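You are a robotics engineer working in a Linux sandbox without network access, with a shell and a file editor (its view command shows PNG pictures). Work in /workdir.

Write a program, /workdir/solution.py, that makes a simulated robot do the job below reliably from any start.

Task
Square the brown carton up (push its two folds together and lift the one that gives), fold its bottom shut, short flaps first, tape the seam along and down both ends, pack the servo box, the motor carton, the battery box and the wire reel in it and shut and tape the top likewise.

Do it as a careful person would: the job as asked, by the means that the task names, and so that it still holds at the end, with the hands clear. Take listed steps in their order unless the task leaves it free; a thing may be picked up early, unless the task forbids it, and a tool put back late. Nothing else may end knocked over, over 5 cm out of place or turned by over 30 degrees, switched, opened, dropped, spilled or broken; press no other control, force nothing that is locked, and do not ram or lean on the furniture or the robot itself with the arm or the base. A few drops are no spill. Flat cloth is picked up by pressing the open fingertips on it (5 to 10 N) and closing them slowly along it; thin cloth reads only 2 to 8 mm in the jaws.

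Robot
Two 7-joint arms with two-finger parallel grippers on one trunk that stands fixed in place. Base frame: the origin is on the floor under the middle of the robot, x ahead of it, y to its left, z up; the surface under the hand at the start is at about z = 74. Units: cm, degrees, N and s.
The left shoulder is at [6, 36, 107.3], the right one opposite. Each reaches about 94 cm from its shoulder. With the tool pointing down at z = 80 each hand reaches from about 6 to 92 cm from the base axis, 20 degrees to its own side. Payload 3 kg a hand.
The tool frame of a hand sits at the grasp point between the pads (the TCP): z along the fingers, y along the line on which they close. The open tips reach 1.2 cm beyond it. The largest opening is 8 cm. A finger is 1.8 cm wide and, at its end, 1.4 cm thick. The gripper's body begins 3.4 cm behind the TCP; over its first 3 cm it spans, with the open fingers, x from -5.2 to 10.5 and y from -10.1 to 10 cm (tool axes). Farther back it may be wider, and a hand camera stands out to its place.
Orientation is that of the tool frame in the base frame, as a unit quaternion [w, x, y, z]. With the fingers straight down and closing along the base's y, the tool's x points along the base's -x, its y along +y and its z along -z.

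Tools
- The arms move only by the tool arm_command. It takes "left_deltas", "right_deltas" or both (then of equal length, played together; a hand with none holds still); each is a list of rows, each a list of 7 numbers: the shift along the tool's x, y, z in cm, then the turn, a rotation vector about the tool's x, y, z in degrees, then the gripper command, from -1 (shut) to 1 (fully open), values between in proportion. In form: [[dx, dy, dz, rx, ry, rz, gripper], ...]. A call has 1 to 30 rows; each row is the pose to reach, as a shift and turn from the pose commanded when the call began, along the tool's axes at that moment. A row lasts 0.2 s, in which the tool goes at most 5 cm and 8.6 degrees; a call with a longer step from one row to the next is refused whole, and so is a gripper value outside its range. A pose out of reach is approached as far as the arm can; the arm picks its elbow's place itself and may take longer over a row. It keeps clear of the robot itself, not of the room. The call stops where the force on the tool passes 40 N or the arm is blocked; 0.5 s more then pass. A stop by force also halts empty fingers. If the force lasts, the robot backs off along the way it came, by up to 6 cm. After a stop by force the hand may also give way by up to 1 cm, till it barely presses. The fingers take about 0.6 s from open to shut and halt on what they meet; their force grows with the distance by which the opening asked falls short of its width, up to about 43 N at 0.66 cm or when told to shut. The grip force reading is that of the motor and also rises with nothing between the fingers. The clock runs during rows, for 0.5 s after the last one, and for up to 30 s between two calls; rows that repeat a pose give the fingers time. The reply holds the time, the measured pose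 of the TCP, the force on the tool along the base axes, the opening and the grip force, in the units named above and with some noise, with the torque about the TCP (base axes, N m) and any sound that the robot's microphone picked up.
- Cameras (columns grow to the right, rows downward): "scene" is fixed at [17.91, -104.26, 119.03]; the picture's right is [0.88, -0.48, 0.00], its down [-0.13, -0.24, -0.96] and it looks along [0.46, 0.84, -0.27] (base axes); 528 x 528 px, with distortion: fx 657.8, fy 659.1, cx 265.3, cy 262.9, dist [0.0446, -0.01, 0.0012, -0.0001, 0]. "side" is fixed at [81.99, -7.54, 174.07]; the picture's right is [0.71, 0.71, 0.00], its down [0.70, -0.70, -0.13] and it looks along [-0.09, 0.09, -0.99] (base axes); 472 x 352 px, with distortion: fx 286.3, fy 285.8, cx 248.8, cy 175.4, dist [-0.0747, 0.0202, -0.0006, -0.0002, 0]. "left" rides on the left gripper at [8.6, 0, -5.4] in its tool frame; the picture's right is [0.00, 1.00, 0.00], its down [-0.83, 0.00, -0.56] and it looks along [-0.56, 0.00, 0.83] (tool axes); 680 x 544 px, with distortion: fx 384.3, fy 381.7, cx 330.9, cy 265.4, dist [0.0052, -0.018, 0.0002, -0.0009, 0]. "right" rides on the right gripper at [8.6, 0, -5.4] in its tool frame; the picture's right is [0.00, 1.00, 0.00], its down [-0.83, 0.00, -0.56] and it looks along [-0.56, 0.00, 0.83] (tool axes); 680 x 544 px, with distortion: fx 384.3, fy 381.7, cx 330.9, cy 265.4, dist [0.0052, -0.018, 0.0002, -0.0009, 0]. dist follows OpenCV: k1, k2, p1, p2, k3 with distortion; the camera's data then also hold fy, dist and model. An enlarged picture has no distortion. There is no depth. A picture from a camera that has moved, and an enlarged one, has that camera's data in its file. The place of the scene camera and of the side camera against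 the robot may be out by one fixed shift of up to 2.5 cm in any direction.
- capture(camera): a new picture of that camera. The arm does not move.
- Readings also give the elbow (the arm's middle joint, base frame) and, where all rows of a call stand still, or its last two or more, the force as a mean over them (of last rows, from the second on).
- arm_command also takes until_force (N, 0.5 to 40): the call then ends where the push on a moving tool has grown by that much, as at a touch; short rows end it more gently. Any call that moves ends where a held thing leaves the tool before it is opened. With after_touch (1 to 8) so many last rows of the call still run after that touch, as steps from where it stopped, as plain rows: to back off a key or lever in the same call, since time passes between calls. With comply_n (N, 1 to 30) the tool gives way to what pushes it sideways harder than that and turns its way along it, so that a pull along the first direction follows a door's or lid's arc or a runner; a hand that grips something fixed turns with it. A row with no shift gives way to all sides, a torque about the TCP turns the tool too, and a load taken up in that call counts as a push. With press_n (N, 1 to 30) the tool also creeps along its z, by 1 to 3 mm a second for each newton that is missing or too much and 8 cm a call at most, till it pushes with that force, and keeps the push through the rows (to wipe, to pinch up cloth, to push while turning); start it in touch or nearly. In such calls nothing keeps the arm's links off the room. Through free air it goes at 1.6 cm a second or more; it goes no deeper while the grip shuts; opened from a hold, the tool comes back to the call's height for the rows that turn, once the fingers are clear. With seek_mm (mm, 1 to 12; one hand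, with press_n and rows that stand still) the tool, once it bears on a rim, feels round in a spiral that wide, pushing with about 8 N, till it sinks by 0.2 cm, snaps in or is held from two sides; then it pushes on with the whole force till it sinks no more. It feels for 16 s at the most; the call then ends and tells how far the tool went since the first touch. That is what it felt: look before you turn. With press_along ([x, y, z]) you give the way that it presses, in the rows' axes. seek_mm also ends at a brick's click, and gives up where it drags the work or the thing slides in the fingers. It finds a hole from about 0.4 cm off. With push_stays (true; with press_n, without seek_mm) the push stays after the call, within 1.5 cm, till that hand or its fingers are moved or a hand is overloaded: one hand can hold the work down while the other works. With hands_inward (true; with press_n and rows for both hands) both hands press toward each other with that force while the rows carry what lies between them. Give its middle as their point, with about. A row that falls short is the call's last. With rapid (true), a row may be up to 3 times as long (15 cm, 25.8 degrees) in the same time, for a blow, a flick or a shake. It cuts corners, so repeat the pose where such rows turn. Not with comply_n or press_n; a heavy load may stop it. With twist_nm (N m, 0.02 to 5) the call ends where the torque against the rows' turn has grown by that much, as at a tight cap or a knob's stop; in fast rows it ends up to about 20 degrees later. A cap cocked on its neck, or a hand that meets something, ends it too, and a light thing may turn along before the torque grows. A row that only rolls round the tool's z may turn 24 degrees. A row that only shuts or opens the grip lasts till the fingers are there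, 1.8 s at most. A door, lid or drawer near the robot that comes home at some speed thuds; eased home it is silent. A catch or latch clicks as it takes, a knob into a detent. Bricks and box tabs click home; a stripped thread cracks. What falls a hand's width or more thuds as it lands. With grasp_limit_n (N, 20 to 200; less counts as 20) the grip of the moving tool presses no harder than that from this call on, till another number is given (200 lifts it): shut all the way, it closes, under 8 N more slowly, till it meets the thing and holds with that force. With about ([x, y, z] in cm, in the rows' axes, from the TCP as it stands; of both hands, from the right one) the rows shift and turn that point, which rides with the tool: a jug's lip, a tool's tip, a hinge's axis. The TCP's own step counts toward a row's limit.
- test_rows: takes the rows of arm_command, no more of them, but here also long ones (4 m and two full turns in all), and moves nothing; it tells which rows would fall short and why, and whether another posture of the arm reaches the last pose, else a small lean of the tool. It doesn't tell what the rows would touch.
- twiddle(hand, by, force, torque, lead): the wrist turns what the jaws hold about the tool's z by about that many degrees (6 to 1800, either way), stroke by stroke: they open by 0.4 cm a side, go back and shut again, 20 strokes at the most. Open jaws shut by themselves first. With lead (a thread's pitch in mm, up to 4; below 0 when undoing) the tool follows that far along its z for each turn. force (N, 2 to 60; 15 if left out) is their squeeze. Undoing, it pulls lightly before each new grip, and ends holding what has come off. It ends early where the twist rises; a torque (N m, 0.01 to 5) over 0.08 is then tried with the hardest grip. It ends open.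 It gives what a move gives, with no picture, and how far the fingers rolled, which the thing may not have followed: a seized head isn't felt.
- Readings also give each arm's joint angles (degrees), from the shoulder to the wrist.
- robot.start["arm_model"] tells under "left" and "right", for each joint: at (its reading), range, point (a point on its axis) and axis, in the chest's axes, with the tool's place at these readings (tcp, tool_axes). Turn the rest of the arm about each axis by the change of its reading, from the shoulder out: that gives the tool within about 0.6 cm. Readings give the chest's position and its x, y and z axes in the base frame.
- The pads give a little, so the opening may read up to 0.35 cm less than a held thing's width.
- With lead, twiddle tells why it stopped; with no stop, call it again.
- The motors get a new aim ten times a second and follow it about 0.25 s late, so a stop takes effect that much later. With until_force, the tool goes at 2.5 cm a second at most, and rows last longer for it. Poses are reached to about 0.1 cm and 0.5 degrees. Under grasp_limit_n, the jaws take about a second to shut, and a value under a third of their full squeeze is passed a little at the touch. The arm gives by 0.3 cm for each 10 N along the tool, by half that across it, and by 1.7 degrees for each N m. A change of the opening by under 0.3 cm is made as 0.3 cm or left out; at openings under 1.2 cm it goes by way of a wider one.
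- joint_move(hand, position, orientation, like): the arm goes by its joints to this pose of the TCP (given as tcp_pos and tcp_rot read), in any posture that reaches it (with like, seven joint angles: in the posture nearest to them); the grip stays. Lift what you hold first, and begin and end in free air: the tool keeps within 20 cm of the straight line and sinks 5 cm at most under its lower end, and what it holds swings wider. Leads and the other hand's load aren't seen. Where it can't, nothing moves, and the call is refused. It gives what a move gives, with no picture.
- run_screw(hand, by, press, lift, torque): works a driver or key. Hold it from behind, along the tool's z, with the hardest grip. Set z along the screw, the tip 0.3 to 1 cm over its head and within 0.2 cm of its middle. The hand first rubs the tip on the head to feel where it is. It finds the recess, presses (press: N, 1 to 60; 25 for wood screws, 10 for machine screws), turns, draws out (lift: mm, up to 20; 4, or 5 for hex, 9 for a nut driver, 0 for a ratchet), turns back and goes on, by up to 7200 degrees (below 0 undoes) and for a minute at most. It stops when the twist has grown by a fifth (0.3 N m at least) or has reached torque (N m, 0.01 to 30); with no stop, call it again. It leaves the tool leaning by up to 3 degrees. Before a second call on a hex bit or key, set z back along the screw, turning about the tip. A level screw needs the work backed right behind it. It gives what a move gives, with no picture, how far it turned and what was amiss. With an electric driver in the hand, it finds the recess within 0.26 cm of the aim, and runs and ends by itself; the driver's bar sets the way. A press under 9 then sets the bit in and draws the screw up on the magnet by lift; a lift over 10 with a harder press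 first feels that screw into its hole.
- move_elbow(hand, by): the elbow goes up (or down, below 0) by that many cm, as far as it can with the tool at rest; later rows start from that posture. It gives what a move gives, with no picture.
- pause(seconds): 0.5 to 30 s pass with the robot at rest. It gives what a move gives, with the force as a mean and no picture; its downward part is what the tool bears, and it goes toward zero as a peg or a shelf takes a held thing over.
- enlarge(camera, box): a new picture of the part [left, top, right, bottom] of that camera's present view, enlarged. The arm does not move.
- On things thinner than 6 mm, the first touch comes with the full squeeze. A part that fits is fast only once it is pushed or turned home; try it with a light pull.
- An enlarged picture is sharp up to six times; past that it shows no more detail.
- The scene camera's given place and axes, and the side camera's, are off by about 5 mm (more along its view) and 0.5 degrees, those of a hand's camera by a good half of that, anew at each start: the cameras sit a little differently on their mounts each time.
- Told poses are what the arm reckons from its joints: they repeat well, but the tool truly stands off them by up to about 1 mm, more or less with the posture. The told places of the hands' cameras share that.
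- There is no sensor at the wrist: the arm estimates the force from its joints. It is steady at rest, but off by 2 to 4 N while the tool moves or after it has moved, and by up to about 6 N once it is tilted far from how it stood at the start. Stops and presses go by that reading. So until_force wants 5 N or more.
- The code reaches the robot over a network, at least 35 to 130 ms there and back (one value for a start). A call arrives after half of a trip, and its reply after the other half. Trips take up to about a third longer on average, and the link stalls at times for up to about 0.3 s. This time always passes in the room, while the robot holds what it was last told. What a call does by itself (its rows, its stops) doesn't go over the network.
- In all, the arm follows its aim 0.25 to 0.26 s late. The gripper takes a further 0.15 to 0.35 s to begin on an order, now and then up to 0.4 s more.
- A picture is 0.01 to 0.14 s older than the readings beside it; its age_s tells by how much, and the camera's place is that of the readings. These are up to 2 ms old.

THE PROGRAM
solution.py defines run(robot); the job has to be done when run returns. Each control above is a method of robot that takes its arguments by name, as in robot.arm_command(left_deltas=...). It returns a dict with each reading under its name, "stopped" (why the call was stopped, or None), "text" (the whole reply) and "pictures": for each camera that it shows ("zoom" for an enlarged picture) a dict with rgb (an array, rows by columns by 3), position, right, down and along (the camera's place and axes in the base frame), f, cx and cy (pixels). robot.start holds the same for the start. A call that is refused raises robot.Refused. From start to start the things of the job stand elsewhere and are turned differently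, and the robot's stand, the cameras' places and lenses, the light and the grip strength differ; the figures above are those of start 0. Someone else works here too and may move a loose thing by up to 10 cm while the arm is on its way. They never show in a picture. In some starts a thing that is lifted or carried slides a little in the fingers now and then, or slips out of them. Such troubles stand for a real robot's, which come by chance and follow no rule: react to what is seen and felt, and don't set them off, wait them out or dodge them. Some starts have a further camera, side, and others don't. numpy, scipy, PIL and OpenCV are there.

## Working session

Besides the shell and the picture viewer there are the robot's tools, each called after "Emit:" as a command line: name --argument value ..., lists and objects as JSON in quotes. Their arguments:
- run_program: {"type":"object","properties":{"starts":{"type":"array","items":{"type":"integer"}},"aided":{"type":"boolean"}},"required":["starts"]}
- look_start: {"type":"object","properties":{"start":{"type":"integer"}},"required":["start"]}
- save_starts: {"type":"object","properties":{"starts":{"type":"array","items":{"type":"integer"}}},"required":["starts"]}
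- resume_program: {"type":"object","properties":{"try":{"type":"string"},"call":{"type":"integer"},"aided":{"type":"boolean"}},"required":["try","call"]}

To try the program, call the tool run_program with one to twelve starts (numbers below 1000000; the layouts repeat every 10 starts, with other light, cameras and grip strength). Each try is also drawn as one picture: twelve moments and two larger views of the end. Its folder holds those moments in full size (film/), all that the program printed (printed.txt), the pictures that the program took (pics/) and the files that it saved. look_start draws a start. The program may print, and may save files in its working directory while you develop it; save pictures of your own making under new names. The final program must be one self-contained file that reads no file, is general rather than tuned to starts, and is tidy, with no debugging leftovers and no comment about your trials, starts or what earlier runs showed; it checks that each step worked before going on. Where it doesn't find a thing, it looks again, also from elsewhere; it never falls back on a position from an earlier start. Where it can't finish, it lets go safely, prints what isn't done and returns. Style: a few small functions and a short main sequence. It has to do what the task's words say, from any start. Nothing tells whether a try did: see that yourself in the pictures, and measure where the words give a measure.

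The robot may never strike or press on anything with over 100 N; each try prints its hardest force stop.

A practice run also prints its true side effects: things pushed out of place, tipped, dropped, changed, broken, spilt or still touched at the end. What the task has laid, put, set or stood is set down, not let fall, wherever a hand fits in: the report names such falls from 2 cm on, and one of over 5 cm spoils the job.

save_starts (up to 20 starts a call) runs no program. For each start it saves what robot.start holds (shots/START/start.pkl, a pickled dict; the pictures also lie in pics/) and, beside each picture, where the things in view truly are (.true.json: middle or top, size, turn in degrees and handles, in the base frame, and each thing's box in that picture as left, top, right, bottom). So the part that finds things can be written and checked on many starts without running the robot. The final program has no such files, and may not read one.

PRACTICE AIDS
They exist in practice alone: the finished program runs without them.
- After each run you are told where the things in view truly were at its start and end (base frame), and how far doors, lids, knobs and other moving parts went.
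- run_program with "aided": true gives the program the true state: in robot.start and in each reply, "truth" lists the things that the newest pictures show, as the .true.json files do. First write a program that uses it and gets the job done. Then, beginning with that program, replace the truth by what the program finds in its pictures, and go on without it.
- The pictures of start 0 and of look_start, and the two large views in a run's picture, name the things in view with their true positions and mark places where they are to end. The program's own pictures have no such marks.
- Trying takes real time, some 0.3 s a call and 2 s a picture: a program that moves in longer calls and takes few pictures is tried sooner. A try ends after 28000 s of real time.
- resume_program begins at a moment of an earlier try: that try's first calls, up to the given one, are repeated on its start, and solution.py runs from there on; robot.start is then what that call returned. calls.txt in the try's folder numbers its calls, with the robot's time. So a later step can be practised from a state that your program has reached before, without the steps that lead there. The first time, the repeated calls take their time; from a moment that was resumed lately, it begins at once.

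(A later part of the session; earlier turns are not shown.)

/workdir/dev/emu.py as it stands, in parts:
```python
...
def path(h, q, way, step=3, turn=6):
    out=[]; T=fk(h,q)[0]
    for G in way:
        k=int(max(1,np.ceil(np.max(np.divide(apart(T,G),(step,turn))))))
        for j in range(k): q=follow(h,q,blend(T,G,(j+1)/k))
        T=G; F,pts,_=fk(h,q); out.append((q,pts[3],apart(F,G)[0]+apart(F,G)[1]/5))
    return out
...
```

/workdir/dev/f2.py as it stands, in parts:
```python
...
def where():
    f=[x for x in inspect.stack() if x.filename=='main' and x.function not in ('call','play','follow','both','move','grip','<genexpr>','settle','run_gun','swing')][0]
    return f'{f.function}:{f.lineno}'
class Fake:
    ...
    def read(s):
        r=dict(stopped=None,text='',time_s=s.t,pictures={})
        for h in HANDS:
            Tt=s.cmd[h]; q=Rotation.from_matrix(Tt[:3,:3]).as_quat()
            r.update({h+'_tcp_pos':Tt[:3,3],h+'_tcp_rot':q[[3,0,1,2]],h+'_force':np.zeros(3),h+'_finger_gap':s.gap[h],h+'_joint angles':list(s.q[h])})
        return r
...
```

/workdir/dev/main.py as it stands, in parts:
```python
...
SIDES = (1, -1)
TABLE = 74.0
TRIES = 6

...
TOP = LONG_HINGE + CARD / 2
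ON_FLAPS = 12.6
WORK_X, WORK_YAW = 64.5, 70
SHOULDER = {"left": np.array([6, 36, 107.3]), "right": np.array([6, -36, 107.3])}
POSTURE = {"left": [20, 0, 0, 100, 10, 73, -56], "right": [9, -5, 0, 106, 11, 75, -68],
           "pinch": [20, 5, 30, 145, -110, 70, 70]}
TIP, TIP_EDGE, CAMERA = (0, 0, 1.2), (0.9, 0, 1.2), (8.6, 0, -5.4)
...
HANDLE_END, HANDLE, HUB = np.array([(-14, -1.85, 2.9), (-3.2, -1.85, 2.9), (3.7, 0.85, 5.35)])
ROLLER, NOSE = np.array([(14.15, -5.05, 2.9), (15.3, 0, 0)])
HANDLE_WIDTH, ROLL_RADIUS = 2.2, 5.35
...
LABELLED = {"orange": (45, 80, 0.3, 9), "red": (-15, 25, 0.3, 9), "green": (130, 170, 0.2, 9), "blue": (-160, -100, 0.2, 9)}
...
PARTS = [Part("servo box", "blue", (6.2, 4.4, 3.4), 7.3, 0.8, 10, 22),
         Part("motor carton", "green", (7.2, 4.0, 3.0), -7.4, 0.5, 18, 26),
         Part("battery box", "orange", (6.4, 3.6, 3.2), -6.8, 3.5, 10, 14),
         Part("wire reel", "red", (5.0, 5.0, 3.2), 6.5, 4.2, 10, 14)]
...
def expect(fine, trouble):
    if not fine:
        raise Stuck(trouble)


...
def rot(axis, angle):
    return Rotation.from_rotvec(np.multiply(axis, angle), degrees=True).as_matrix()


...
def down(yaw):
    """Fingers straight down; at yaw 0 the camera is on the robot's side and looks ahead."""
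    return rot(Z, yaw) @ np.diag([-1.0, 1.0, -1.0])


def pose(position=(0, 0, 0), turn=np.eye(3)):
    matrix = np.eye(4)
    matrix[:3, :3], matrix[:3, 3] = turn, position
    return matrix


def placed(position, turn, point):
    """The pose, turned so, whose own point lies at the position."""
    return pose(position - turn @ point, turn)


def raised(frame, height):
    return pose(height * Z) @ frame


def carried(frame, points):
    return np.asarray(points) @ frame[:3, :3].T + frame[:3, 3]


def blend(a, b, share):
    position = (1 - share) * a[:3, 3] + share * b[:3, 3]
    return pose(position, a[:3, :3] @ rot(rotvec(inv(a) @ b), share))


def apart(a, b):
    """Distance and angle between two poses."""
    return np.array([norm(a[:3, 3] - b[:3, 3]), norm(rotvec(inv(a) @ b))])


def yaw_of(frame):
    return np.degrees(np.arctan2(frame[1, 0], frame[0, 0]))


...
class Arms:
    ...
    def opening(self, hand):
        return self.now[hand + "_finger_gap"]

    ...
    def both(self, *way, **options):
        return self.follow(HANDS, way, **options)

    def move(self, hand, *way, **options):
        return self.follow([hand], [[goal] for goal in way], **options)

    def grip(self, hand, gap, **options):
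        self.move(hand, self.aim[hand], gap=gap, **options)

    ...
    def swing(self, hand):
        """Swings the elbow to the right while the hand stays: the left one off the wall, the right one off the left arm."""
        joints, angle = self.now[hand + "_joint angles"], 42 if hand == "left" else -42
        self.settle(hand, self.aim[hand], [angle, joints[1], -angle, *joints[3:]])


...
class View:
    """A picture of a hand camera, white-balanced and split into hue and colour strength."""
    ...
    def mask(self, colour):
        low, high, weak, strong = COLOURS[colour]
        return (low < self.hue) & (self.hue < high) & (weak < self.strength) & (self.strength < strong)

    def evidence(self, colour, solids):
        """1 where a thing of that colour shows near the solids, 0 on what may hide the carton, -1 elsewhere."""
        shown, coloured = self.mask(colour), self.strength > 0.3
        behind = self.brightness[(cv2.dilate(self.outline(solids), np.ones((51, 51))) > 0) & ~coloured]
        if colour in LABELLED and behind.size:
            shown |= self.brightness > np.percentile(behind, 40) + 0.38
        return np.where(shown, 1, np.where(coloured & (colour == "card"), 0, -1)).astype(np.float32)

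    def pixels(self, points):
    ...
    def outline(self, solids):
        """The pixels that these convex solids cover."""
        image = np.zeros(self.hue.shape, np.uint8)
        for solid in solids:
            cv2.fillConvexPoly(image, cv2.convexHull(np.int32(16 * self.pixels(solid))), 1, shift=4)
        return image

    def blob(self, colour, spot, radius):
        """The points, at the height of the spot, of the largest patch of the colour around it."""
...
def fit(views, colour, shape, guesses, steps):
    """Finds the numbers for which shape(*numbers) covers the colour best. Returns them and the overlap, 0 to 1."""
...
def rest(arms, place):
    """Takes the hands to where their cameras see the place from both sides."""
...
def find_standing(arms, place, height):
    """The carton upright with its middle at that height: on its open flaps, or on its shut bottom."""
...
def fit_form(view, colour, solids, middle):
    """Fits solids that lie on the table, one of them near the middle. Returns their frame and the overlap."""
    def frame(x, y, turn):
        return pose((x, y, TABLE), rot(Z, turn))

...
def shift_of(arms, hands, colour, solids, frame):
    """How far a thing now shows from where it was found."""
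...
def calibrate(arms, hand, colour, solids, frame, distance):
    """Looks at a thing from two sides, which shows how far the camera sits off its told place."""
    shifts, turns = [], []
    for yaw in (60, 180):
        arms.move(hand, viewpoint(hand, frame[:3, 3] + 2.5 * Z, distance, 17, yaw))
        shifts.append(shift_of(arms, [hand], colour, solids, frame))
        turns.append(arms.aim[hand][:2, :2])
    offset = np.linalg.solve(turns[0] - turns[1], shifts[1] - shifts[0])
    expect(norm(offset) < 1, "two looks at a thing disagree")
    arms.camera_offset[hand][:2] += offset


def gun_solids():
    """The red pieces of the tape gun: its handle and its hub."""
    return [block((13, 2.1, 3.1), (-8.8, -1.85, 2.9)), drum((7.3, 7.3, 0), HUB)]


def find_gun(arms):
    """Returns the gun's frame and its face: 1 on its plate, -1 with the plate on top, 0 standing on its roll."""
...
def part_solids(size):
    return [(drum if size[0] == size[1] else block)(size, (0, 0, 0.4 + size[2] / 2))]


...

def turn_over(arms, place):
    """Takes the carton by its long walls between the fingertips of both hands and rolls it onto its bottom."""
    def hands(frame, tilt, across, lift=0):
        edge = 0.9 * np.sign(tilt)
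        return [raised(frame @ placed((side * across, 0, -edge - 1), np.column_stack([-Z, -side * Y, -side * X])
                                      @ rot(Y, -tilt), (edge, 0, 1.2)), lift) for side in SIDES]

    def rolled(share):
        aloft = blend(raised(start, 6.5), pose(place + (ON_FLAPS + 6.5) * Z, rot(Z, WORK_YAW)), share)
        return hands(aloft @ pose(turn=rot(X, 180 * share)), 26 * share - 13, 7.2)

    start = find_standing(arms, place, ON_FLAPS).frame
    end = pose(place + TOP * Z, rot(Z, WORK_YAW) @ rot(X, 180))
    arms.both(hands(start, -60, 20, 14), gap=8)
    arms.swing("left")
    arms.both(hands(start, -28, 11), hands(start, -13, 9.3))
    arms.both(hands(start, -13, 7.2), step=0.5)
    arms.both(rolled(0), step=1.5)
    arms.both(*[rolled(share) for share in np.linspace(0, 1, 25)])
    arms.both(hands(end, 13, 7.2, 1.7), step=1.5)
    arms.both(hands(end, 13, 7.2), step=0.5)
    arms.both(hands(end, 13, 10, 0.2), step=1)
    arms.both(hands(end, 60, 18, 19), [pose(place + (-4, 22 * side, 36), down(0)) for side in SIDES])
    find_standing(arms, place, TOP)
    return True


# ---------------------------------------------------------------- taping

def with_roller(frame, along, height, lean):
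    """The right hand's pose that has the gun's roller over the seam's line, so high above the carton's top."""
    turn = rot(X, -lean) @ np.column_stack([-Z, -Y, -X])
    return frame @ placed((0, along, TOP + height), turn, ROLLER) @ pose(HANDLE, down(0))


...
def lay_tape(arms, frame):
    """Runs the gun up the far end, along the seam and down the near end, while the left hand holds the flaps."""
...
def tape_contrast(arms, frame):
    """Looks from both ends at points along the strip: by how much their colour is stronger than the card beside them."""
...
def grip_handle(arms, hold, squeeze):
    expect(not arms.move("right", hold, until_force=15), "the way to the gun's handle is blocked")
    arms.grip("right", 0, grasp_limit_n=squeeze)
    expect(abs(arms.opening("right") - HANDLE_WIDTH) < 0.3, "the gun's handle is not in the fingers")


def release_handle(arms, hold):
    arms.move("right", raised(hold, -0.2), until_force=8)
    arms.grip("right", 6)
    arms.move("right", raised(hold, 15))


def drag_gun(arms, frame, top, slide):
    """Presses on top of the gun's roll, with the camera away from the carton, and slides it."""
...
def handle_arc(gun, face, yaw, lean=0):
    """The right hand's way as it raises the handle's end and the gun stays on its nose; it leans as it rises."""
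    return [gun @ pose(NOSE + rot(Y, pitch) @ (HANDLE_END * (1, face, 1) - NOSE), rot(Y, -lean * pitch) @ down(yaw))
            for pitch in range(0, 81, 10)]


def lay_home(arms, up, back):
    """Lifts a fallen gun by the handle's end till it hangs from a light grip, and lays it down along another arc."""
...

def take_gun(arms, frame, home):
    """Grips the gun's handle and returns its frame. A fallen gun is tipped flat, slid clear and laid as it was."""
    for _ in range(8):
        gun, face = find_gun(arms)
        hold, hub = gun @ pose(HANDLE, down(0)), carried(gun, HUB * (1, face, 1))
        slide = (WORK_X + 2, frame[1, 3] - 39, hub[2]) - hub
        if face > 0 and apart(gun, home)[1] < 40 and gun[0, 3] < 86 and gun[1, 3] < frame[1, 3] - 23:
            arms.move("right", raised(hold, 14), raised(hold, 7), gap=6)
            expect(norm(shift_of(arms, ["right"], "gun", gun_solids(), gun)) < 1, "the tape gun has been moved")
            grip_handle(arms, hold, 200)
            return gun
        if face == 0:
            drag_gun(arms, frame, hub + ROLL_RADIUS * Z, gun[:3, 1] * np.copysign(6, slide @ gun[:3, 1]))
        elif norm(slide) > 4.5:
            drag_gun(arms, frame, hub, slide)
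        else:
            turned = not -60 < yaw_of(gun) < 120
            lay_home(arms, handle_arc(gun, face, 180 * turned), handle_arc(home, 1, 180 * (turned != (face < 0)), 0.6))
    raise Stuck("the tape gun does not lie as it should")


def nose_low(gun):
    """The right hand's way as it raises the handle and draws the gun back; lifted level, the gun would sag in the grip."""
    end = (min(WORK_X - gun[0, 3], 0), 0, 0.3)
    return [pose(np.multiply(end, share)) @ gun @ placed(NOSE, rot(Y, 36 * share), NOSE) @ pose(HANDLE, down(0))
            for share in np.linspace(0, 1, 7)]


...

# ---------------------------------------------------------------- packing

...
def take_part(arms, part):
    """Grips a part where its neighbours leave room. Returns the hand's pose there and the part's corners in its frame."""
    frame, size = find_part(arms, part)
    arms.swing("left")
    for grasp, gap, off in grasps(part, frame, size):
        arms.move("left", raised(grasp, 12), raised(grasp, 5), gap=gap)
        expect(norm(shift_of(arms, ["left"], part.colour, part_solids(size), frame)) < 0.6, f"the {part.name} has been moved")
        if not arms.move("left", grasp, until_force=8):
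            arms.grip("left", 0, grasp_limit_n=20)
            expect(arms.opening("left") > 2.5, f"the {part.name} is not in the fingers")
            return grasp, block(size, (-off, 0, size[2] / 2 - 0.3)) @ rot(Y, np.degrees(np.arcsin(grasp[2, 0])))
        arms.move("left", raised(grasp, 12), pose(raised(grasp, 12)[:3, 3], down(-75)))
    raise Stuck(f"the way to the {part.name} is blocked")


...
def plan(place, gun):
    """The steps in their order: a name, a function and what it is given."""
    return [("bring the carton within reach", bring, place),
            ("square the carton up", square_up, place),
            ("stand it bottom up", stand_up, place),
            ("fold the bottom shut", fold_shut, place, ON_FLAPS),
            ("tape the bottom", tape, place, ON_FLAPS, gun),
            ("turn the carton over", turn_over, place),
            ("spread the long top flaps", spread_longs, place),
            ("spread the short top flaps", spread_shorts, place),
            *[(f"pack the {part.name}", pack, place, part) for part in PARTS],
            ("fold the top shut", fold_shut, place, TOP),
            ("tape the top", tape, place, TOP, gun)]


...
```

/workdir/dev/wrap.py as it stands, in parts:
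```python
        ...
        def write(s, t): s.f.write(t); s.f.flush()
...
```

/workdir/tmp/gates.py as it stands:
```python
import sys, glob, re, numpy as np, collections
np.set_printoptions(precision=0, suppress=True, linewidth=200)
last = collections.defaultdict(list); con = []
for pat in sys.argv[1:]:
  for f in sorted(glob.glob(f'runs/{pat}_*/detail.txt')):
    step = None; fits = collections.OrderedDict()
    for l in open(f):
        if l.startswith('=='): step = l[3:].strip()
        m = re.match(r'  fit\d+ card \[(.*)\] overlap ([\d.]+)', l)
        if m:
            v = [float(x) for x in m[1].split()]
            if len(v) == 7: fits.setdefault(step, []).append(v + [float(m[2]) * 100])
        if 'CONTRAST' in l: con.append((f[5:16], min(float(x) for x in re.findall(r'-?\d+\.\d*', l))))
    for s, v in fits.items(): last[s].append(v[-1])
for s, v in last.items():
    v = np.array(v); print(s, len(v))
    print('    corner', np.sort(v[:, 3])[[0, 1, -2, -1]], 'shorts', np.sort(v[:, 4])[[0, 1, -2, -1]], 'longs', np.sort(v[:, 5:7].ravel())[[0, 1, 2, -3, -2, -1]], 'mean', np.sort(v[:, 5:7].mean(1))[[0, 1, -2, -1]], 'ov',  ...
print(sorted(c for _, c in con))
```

Emit:
resume_program --try "055_start83" --call 131 --aided true

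```text
start 83: the program ran to its end; ended at 259 s after 12 calls; force stops 0; side effects: none; picture: runs/058_start83/film.png
truly, at the start (base frame, cm): brown carton middle [67.0, 2.5, 74.2], turned -81.0 degrees; servo box middle [74.5, 27.1, 76.1], turned -174.0 degrees; brown carton inside top [62.6, 1.7, 81.8], turned -81.0 degrees; motor carton middle [65.7, 27.1, 75.9], turned -92.0 degrees; battery box middle [74.1, 37.8, 76.0], turned 177.0 degrees; wire reel middle [65.1, 37.7, 76.0], turned -178.0 degrees; brown carton front bottom flap middle [58.2, 1.0, 74.2], turned to 0.0 degrees (shut 90.0, open 0.0); brown carton left bottom flap middle [58.0, 4.5, 74.8], turned to 0.0 degrees (shut 90.0, open 0.0); spares tray middle [69.9, 32.4, 74.6], turned -178.0 degrees; brown carton back bottom flap middle [60.7, -13.8, 75.1], turned to 0.0 degrees (shut 90.0, open 0.0); brown carton right bottom flap middle [61.6, -17.2, 74.4], turned to -0.0 degrees (shut 90.0, open 0.0); brown carton left wall middle [66.4, 5.9, 74.8], turned to 2.0 degrees (shut 90.0, open 0.0); brown carton back wall middle [69.4, -12.3, 75.1], turned to 178.0 degrees (shut 90.0, open 0.0); brown carton right wall middle [70.0, -15.8, 74.4], turned to 2.0 degrees (shut 90.0, open 0.0)
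truly, at the end (base frame, cm): brown carton middle [66.5, 5.3, 86.6], turned 160.0 degrees; servo box middle [74.5, 27.1, 76.1], turned -174.0 degrees; brown carton inside top [64.0, -1.9, 91.1], turned 160.0 degrees; motor carton middle [65.7, 27.1, 75.9], turned -92.0 degrees; battery box middle [74.1, 37.8, 76.0], turned 177.0 degrees; wire reel middle [65.1, 37.7, 76.0], turned -178.0 degrees; brown carton back bottom flap middle [62.2, -6.3, 94.0], turned to 52.7 degrees (shut 90.0, open 0.0); brown carton front bottom flap middle [65.5, 2.4, 94.0], turned to 52.6 degrees (shut 90.0, open 0.0); brown carton right bottom flap middle [56.9, 0.5, 91.5], turned to 87.8 degrees (shut 90.0, open 0.0); red tape gun middle [73.1, -32.1, 76.9], turned 2.0 degrees; brown carton left bottom flap middle [70.8, -4.3, 91.4], turned to 89.5 degrees (shut 90.0, open 0.0); brown carton right wall middle [53.3, 1.8, 86.6], turned to 89.1 degrees (shut 90.0, open 0.0); brown carton back wall middle [61.2, -9.1, 86.6], turned to 90.9 degrees (shut 90.0, open 0.0); brown carton left wall middle [74.4, -5.7, 86.6], turned to 89.1 degrees (shut 90.0, open 0.0); brown carton right top flap middle [53.3, 1.8, 78.2], turned to -0.0 degrees (shut 90.0, open 0.0); brown carton front top flap middle [66.5, 5.2, 77.8], turned to 1.0 degrees (shut 90.0, open 0.0)
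truly, parts that move: brown carton front bottom flap turns from 90 (shut) to 0 (open) degrees: 0 at the start, 0 to 90.1 on the way, 52.6 at the end; brown carton left bottom flap turns from 90 (shut) to 0 (open) degrees: 0 at the start, 0 to 148.4 on the way, 89.5 at the end; brown carton back bottom flap turns from 90 (shut) to 0 (open) degrees: 0 at the start, -2.2 to 90.3 on the way, 52.7 at the end; brown carton right bottom flap turns from 90 (shut) to 0 (open) degrees: -0 at the start, -0 to 145.6 on the way, 87.8 at the end; brown carton left wall turns from 90 (shut) to 0 (open) degrees: 2 at the start, 2 to 135 on the way, 89.1 at the end; brown carton back wall turns from 90 (shut) to 0 (open) degrees: 178 at the start, 45 to 178 on the way, 90.9 at the end; brown carton right wall turns from 90 (shut) to 0 (open) degrees: 2 at the start, 2 to 135 on the way, 89.1 at the end; brown carton right top flap turns from 90 (shut) to 0 (open) degrees: -0 at the start, -0 to -0 on the way, -0 at the end
  #131 t228 tape:838  r[ 87.9 -10.4 102.8] F[-1 -2 -3] g2.18 G22
   MOVED red tape gun [ 73.2 -31.9  76.9] -> [ 88.2 -10.4  98.9] 161.0 90
  #136 t246 lay_tape:1083  l[ 59.6  -0.3 103.4] F[ 0  0 -1] g8.0
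  #139 t253 tape:843  r[ 67.  -33.9  88.2] F[ 2 -1 -4] g2.2 G22
  #140 t254 tape:843  r[ 68.8 -33.8  78.9] F[ 0  2 -4] g2.2 G22
  #141 t256 tape:844  r[ 69.6 -34.   76.9] F[-2  0 -3] g2.2 G22 stopped=stopped in row 1 (right hand): the force on the tool changed by as much as was asked; the commanded pose now lies on the row's line, as far along as the tool got
  #142 t257 tape:844  r[ 69.7 -33.9  77. ] F[-1  0  0] g6.01
  #143 t259 tape:844  r[ 70.  -33.8  91.9] F[ 0  0 -2] g6.01
```

```bash
cd /workdir && python3 - <<'EOF'
import pickle,numpy as np,cv2,glob
o=pickle.load(open(sorted(glob.glob('runs/*_start83/caps.pkl'))[-1],'rb'))
cv2.imwrite('tmp/m.jpg',np.hstack([cv2.resize(c[1]['rgb'],(560,448)) for c in o])[...,::-1])
EOF
```

```text
(no output)
```

View /workdir/tmp/m.jpg

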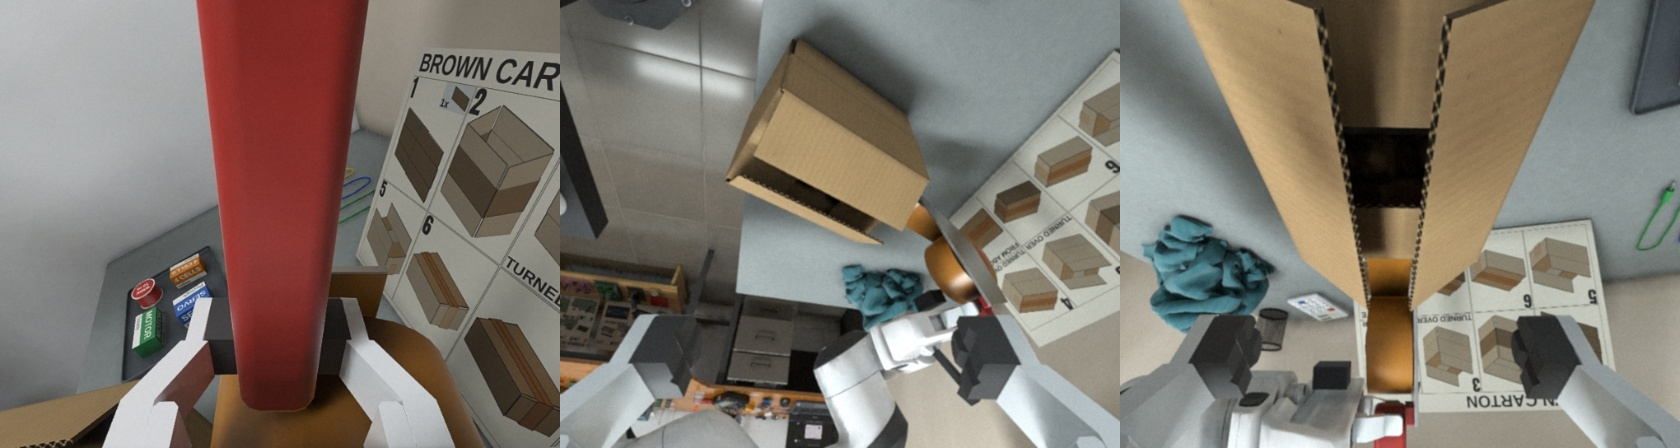

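```bash
cd /workdir
cat > tmp/close.py <<'EOF'
import pickle,glob,re,sys,numpy as np
src=open('dev/main.py').read(); exec(src)
np.set_printoptions(precision=2,suppress=True,linewidth=200)
import os
if not os.path.exists('tmp/close.pkl'):
    D=[]
    for d in sorted(glob.glob('runs/048_*')+glob.glob('runs/05[15]_*')):
        L=pickle.load(open(d+'/log.pkl','rb')); m=re.search(r'OFFSET left \[(.*)\]',open(d+'/detail.txt').read())
        if not m: continue
        off=np.array(m.group(1).split(),float); T={}; seen=set()
        for i,(n,k,r) in enumerate(L):
            if not isinstance(r,dict): continue
            T.update({t['name']:t for t in r.get('truth',[])})
            if n=='capture' and k['camera']=='left' and i>60:
                p=np.array(L[i-1][2].get('left_tcp_pos',[0,0,200])); 
                if p[2]<93 and p[1]>5:
                    R=Rotation.from_quat(np.roll(L[i-1][2]['left_tcp_rot'],-1)).as_matrix()
                    T2=dict(T); 
                    for j in (i+1,): T2.update({t['name']:t for t in L[j][2].get('truth',[])} if isinstance(L[j][2],dict) else {})
                    c=p if p[2]<85 else p+(0,4.5,0)
                    part=min((q for q in PARTS if q.name in T),key=lambda q:norm(np.array(T[q.name]['centre'])[:2]-c[:2]))
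                    key=(part.name,p[2]<85)
                    if norm(np.array(T[part.name]['centre'])[:2]-c[:2])<(1 if p[2]<85 else 3) and key not in seen and not T[part.name].get('tilt'):
                        seen.add(key); D.append((d[5:],part.name,p[2]<85,r['pictures']['left'],R@off,T[part.name]))
    pickle.dump(D,open('tmp/close.pkl','wb'))
D=pickle.load(open('tmp/close.pkl','rb'))
def ev(w):
    def evidence(self, colour, solids):
        shown, coloured = self.mask(colour), self.strength > 0.3
        behind = self.brightness[(cv2.dilate(self.outline(solids), np.ones((51, 51))) > 0) & ~coloured]
        label = self.brightness > np.percentile(behind, 40) + 0.38
        return np.select([shown,label],[1,w],-1).astype(np.float32)
    return evidence
for w in (1,.5,.3,.1):
    View.evidence=ev(w); E={True:[],False:[]}
    for d,name,close,pic,off,t in D:
        part=[p for p in PARTS if p.name==name][0]; F=pose((*t['centre'][:2],74),rot(Z,t['yaw'])); v=View(pic,off); sol=part_solids(part.size)
        if close:
            s,o=fit([v],part.colour,lambda x,y:[carried(F,q)+(x,y,0) for q in sol],[(0,0)],(.4,.4)); e=F[:2,:2].T@s; a=0
        else:
            G,o=fit_form(v,part.colour,sol,v.blob(part.colour,F[:3,3]+2.5*Z,11).mean(0)); e=(inv(F)@G)[:2,3]; a=0 if 'reel' in name else (yaw_of(G)-t['yaw']+90)%180-90
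        E[close].append((norm(e),o,abs(a),d+' '+name[:4]))
    for c in E:
        A=np.array([e[:3] for e in E[c]]); print(w,'close' if c else 'far',len(A),'err mean %.2f max %.2f'%(A[:,0].mean(),A[:,0].max()),'overlap min %.2f'%A[:,1].min(),'yaw max %.1f'%A[:,2].max(),[(round(e[0],2),e[3]) for e in sorted(E[c])[-3:]])
EOF
python3 tmp/close.py
```

```text
Traceback (most recent call last):
  File "/workdir/tmp/close.py", line 24, in <module>
    seen.add(key); D.append((d[5:],part.name,p[2]<85,r['pictures']['left'],R@off,T[part.name]))
                                                                           ~^~~~
ValueError: matmul: Input operand 1 has a mismatch in its core dimension 0, with gufunc signature (n?,k),(k,m?)->(n?,m?) (size 2 is different from 3)
```

```bash
cd /workdir && sed -i 's/off=np.array(m.group(1).split(),float);/off=np.r_[np.array(m.group(1).split(),float),0][:3];/' tmp/close.py && python3 tmp/close.py
```

```text
1 close 75 err mean 0.28 max 6.72 overlap min 0.66 yaw max 0.0 [(np.float64(0.6), '055_start87 batt'), (np.float64(0.69), '051_start72 batt'), (np.float64(6.72), '055_start82 batt')]
1 far 75 err mean 0.17 max 2.28 overlap min 0.60 yaw max 17.4 [(np.float64(0.3), '055_start86 wire'), (np.float64(0.34), '055_start86 moto'), (np.float64(2.28), '055_start86 serv')]
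0.5 close 75 err mean 0.19 max 0.45 overlap min 0.66 yaw max 0.0 [(np.float64(0.41), '055_start82 batt'), (np.float64(0.41), '055_start87 batt'), (np.float64(0.45), '055_start87 wire')]
0.5 far 75 err mean 0.15 max 0.35 overlap min 0.72 yaw max 1.1 [(np.float64(0.28), '055_start86 wire'), (np.float64(0.32), '055_start86 serv'), (np.float64(0.35), '055_start86 moto')]
0.3 close 75 err mean 0.19 max 0.44 overlap min 0.67 yaw max 0.0 [(np.float64(0.37), '055_start87 batt'), (np.float64(0.38), '055_start86 moto'), (np.float64(0.44), '055_start87 wire')]
0.3 far 75 err mean 0.15 max 0.34 overlap min 0.73 yaw max 1.0 [(np.float64(0.29), '051_start72 batt'), (np.float64(0.34), '055_start86 serv'), (np.float64(0.34), '055_start86 moto')]
0.1 close 75 err mean 0.18 max 0.42 overlap min 0.67 yaw max 0.0 [(np.float64(0.37), '055_start87 batt'), (np.float64(0.38), '055_start86 moto'), (np.float64(0.42), '055_start87 wire')]
0.1 far 75 err mean 0.15 max 0.37 overlap min 0.73 yaw max 1.2 [(np.float64(0.3), '055_start86 batt'), (np.float64(0.35), '055_start86 serv'), (np.float64(0.37), '055_start86 moto')]
```

```bash
cd /workdir && echo gun; grep -h -A1 "take_gun:808" runs/055_*/detail.txt | grep -o "gun \[.*\] overlap ....." | tr '\n' ';'; echo; echo card; grep -h -A1 "square_up:510" runs/055_*/detail.txt | grep -o "card \[.*\] overlap ....." | tr '\n' ';'; echo; grep -h OFFSET runs/055_*/detail.txt | awk '{printf "%s %s %s %s;", $2,$3,$4,$5}'; echo; grep -h CONTRAST runs/055_*/detail.txt | python3 -c "
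import sys,re
print([min(map(float,re.findall(r'-?\d*\.\d+',l))) for l in sys.stdin])"; python3 tmp/gates.py 055 2>&1 | tail -15
```

```text
gun
gun [0.11 0.19] overlap 0.902;gun [0.18 0.15] overlap 0.904;gun [-0.47 -0.06] overlap 0.889;gun [ 0.35 -0.01] overlap 0.908;gun [-0.43  0.01] overlap 0.907;gun [-0.36  0.03] overlap 0.910;gun [0.33 0.07] overlap 0.898;gun [0.33 0.06] overlap 0.898;gun [0.09 0.06] overlap 0.926;gun [0.   0.08] overlap 0.926;gun [0.02 0.04] overlap 0.912;gun [0.08 0.08] overlap 0.913;gun [-0.01  0.21] overlap 0.930;gun [0.02 0.22] overlap 0.927;gun [-0.    0.24] overlap 0.930;gun [-0.23  0.04] overlap 0.911;gun [-0.16  0.04] overlap 0.907;gun [0.22 0.11] overlap 0.920;gun [0.24 0.1 ] overlap 0.921;
card
card [ 0.13 -0.15] overlap 0.966;card [-0.13  0.09] overlap 0.990;card [ 0.52 -0.22] overlap 0.961;card [-0.    0.09] overlap 0.973;card [-0.24 -0.36] overlap 0.963;card [-0.03 -0.17] overlap 0.970;card [-0.19 -0.23] overlap 0.965;card [-0.22  0.12] overlap 0.984;card [0.04 0.03] overlap 0.982;card [ 0.14 -0.15] overlap 0.969;
right [-0.32 0.55 0.;left [-0.03 -0.03 0.;right [ 0.08 -0.02;left [0.37 0.08 0.;right [0.11 0.25 0.;left [-0.03 0.45 0.;right [-0.12 -0.1 0.;left [-0.14 0.16 0.;right [-0.27 0.28 0.;left [ 0.1 -0.19;right [0.09 0.06 0.;left [-0. -0.06 0.;right [0.2 0.22 0.;left [0.27 0.13 0.;right [0.05 0.05 0.;left [-0.39 -0.35 0.;right [-0.13 0.01 0.;left [-0.02 0.19 0.;right [ 0.17 -0.2;left [ 0.22 -0.14;
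[0.17, 0.23, 0.17, 0.16, 0.16, 0.23, 0.16, 0.21, 0.15, 0.25, 0.18, 0.24, 0.16, 0.24, 0.14, 0.22, 0.17, 0.21]
spread the short top flaps 9
    corner [90. 90. 91. 92.] shorts [-38. -37. -35. -32.] longs [-73. -71. -70. -66. -66. -65.] mean [-70. -70. -66. -66.] ov [96. 96.]
pack the servo box 9
    corner [90. 90. 91. 91.] shorts [-38. -37. -35. -32.] longs [-72. -72. -70. -67. -66. -66.] mean [-71. -70. -67. -66.] ov [94. 94.]
pack the motor carton 9
    corner [90. 90. 91. 92.] shorts [-38. -37. -34. -33.] longs [-73. -72. -70. -67. -66. -66.] mean [-71. -70. -67. -66.] ov [93. 93.]
pack the battery box 9
    corner [90. 90. 92. 92.] shorts [-38. -37. -35. -33.] longs [-73. -72. -70. -67. -66. -66.] mean [-71. -70. -68. -67.] ov [93. 94.]
pack the wire reel 8
    corner [90. 90. 91. 92.] shorts [-38. -37. -35. -33.] longs [-72. -71. -70. -67. -66. -66.] mean [-71. -70. -68. -66.] ov [94. 94.]
fold the top shut 8
    corner [90. 90. 91. 91.] shorts [80. 81. 94. 97.] longs [38. 40. 40. 45. 45. 47.] mean [42. 42. 43. 44.] ov [94. 95.]
tape the top 8
    corner [90. 90. 91. 91.] shorts [79. 81. 87. 88.] longs [45. 75. 75. 96. 97. 99.] mean [61. 78. 87. 89.] ov [95. 96.]
[0.14, 0.15, 0.16, 0.16, 0.16, 0.16, 0.17, 0.17, 0.17, 0.18, 0.21, 0.21, 0.22, 0.23, 0.23, 0.24, 0.24, 0.25]
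```

```bash
cd /workdir && python3 - <<'EOF'
s=open('dev/main.py').read()
def rep(a,b,n=1):
    global s
    assert s.count(a)==n,(a,s.count(a)); s=s.replace(a,b)
rep('TRIES = 6','TRIES = 12')
rep('''        """1 where a thing of that colour shows near the solids, 0 on what may hide the carton, -1 elsewhere."""
        shown, coloured = self.mask(colour), self.strength > 0.3
        behind = self.brightness[(cv2.dilate(self.outline(solids), np.ones((51, 51))) > 0) & ~coloured]
        if colour in LABELLED and behind.size:
            shown |= self.brightness > np.percentile(behind, 40) + 0.38
        return np.where(shown, 1, np.where(coloured & (colour == "card"), 0, -1)).astype(np.float32)
''','''        """1 where the colour shows, less on what may be a white label, 0 on what may hide the carton, -1 elsewhere."""
        coloured = self.strength > 0.3
        behind = self.brightness[(cv2.dilate(self.outline(solids), np.ones((51, 51))) > 0) & ~coloured]
        white = self.brightness > (np.percentile(behind, 40) + 0.38 if colour in LABELLED and behind.size else np.inf)
        return np.float32(np.select([self.mask(colour), white, coloured & (colour == "card")], [1, 0.3, 0], -1))
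''')
rep('expect(norm(offset) < 1, ','expect(norm(offset) < 1.3, ')
rep('part_solids(size), frame)) < 0.6,','part_solids(size), frame)) < 0.75,')
a=s.index('def turn_over('); b=s.index('# ---------------------------------------------------------------- taping')
s=s[:a]+'''# ---------------------------------------------------------------- moving the carton

def on_walls(frame, tilt, across, lift=0):
    """Both hands pointing at the long walls, their fingertips so far across from the carton's middle."""
    edge = 0.9 * np.sign(tilt)
    return [raised(frame @ placed((side * across, 0, -edge - 1), np.column_stack([-Z, -side * Y, -side * X])
                                  @ rot(Y, -tilt), (edge, 0, 1.2)), lift) for side in SIDES]


def leave_walls(arms, frame, place):
    arms.both(on_walls(frame, 13, 10, 0.2), step=1)
    arms.both(on_walls(frame, 60, 18, 19), [pose((*place[:2] + (-4, 22 * side), TABLE + 40), down(0)) for side in SIDES])


def turn_over(arms, place):
    """Takes the carton by its long walls between the fingertips of both hands and rolls it onto its bottom."""
    def rolled(share):
        aloft = blend(raised(start, 6.5), at_work(place, ON_FLAPS + 6.5), share)
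        return on_walls(aloft @ pose(turn=rot(X, 180 * share)), 26 * share - 13, 7.2)

    start, end = find_standing(arms, place, ON_FLAPS).frame, at_work(place, TOP) @ OVERTURNED
    arms.both(on_walls(start, -60, 20, 14), gap=8)
    arms.swing("left")
    arms.both(on_walls(start, -28, 11), on_walls(start, -13, 9.3))
    arms.both(on_walls(start, -13, 7.2), step=0.5)
    arms.both(rolled(0), step=1.5)
    arms.both(*[rolled(share) for share in np.linspace(0, 1, 25)])
    arms.both(on_walls(end, 13, 7.2, 1.7), step=1.5)
    arms.both(on_walls(end, 13, 7.2), step=0.5)
    leave_walls(arms, end, place)
    find_standing(arms, place, TOP)
    return True


def straighten(arms, frame, place, height):
    """Slides a carton that has been knocked aside back to its place."""
    start, end = frame @ OVERTURNED, at_work(place, height) @ OVERTURNED
    rest(arms, place)
    arms.both(on_walls(start, 60, 18, 19))
    arms.swing("left")
    arms.both(on_walls(start, 13, 10, 0.2))
    arms.both(*[on_walls(blend(start, end, share), 13, 7.2, 0.2) for share in np.linspace(0, 1, 7)], step=0.5)
    leave_walls(arms, end, place)


'''+s[b:]
rep('''def yaw_of(frame):''','''def at_work(place, height):
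    """The carton's frame when it stands at the work place with its middle at that height."""
    return pose(place + height * Z, rot(Z, WORK_YAW))


def yaw_of(frame):''')
rep('''WORK_X, WORK_YAW = 64.5, 70
''','''WORK_X, WORK_YAW = 64.5, 70
OVERTURNED = np.diag([1.0, -1.0, -1.0, 1.0])
''')
a=s.index('def take_gun('); b=s.index('# ---------------------------------------------------------------- packing')
s=s[:a]+'''def ready_gun(arms, frame, home):
    """The gun's frame, if it lies fit to be taken. A fallen gun is instead tipped flat, slid clear or laid as it was."""
    gun, face = find_gun(arms)
    hub, (distance, angle) = carried(gun, HUB * (1, face, 1)), apart(gun, home)
    slide = (WORK_X + 2, frame[1, 3] - 39, hub[2]) - hub
    if face > 0 and angle < 40 and (distance < 5 or gun[0, 3] < 86 and gun[1, 3] < frame[1, 3] - 23):
        return gun
    if face == 0:
        drag_gun(arms, frame, hub + ROLL_RADIUS * Z, gun[:3, 1] * np.copysign(6, slide @ gun[:3, 1]))
    elif norm(slide) > 4.5:
        drag_gun(arms, frame, hub, slide)
    else:
        turned = not -60 < yaw_of(gun) < 120
        lay_home(arms, handle_arc(gun, face, 180 * turned), handle_arc(home, 1, 180 * (turned != (face < 0)), 0.6))


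def seat_of(arms):
    """How far forward the gun sits in the fingers, by where the hand's camera shows the ends of its handle."""
    def shape(*shift):
        return [carried(arms.tcp("right") @ inv(pose(HANDLE, down(0))), gun_solids()[0] + shift)]

    return fit([arms.view("right")], "gun", shape, [(x, 0, 0) for x in range(12)], (0.3, 0.1, 0.1))[0][0]


def take_gun(arms, gun):
    """Grips the gun's handle close to the roll. Returns how it sits in the fingers."""
    hold = gun @ pose(HANDLE, down(0))
    arms.move("right", raised(hold, 14), raised(hold, 7), gap=6)
    expect(norm(shift_of(arms, ["right"], "gun", gun_solids(), gun)) < 1, "the tape gun has been moved")
    grip_handle(arms, hold, 200)
    return seat_of(arms)


def nose_low(gun, slid=0):
    """The right hand's way as it raises the handle and draws the gun back; lifted level, the gun would sag in the grip."""
    end, hold = (min(WORK_X - gun[0, 3], 0), 0, 0.3), pose(HANDLE - slid * X, down(0))
    return [pose(np.multiply(end, share)) @ gun @ placed(NOSE, rot(Y, 36 * share), NOSE) @ hold
            for share in np.linspace(0, 1, 7)]


def lay_gun(arms, home, seat):
    """Lays the gun down at its home, allowing for how far it has slid from its seat."""
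    way = nose_low(home, max(0, seat_of(arms) - seat))
    arms.move("right", *way[:0:-1])
    release_handle(arms, way[0])


def tape(arms, place, height, home):
    """Tapes the upper seam."""
    carton = find_standing(arms, place, height)
    if max(carton.longs) > 56 and tape_contrast(arms, carton.frame).min() > 0.08:
        return True
    rest(arms, place)
    gun = ready_gun(arms, carton.frame, home)
    if gun is None:
        return None
    if any(apart(carton.frame, at_work(place, height)) > (3.5, 5)):
        return straighten(arms, carton.frame, place, height)
    upended = pose((74, -38, TABLE + 31), with_roller(carton.frame, 0, 0, 0)[:3, :3])
    far = with_roller(carton.frame, -16, -4, -22)
    over, seat = raised(far, upended[2, 3] - far[2, 3]), take_gun(arms, gun)
    try:
        arms.move("right", *nose_low(gun), upended, over @ pose(-15 * Z), over)
        expect(seat_of(arms) - seat < 0.7, "the gun has slid in the fingers")
        arms.move("right", far)
        lay_tape(arms, carton.frame)
    finally:
        if arms.opening("right") > 1:
            above = raised(arms.aim["right"], 8)
            arms.move("right", above, raised(upended, above[2, 3] - upended[2, 3]), upended)
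            lay_gun(arms, home, seat)


def put_gun_back(arms, place, height, home):
    """Sees to it that the gun lies where it was, also if it fell on its way back."""
    gun = ready_gun(arms, find_standing(arms, place, height).frame, home)
    if gun is None:
        return None
    if all(apart(gun, home) < (4, 20)):
        return True
    seat = take_gun(arms, gun)
    arms.move("right", *nose_low(gun))
    lay_gun(arms, home, seat)


'''+s[b:]
rep('''            ("turn the carton over",''','''            ("put the tape gun aside", put_gun_back, place, ON_FLAPS, gun),
            ("turn the carton over",''')
rep('''            ("tape the top", tape, place, TOP, gun)]''','''            ("tape the top", tape, place, TOP, gun),
            ("put the tape gun back", put_gun_back, place, TOP, gun)]''')
open('dev/main.py','w').write(s)
EOF
cat > tmp/seat.py <<'EOF'
import pickle,glob,numpy as np
exec(open('dev/main.py').read())
np.set_printoptions(precision=2,suppress=True)
class A:
    def __init__(s,p,T): s.p,s.T=p,T
    def tcp(s,h): return s.T
    def view(s,h): return View(s.p,np.zeros(3))
_f=fit
def fit(*a):
    r=_f(*a); print(r); return r
c=pickle.load(open('runs/058_start83/caps.pkl','rb'))[0]; seat_of(A(c[1],c[2]))
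r=pickle.load(open('runs/056_start87/caps.pkl','rb'))['right']; p=r['pictures']['right']
R=np.column_stack([-.83*np.array(p['down'])-.56*np.array(p['along']),p['right'],-.56*np.array(p['down'])+.83*np.array(p['along'])]); R=Rotation.from_matrix(R).as_matrix()
seat_of(A(p,pose(p['position']-R@CAMERA,R)))
EOF
python3 tmp/seat.py
```

```text
(array([ 0.64,  0.08, -0.81]), np.float64(0.9770755885997522))
(array([ 9.6 ,  0.12, -0.01]), np.float64(0.9627903238768786))
```

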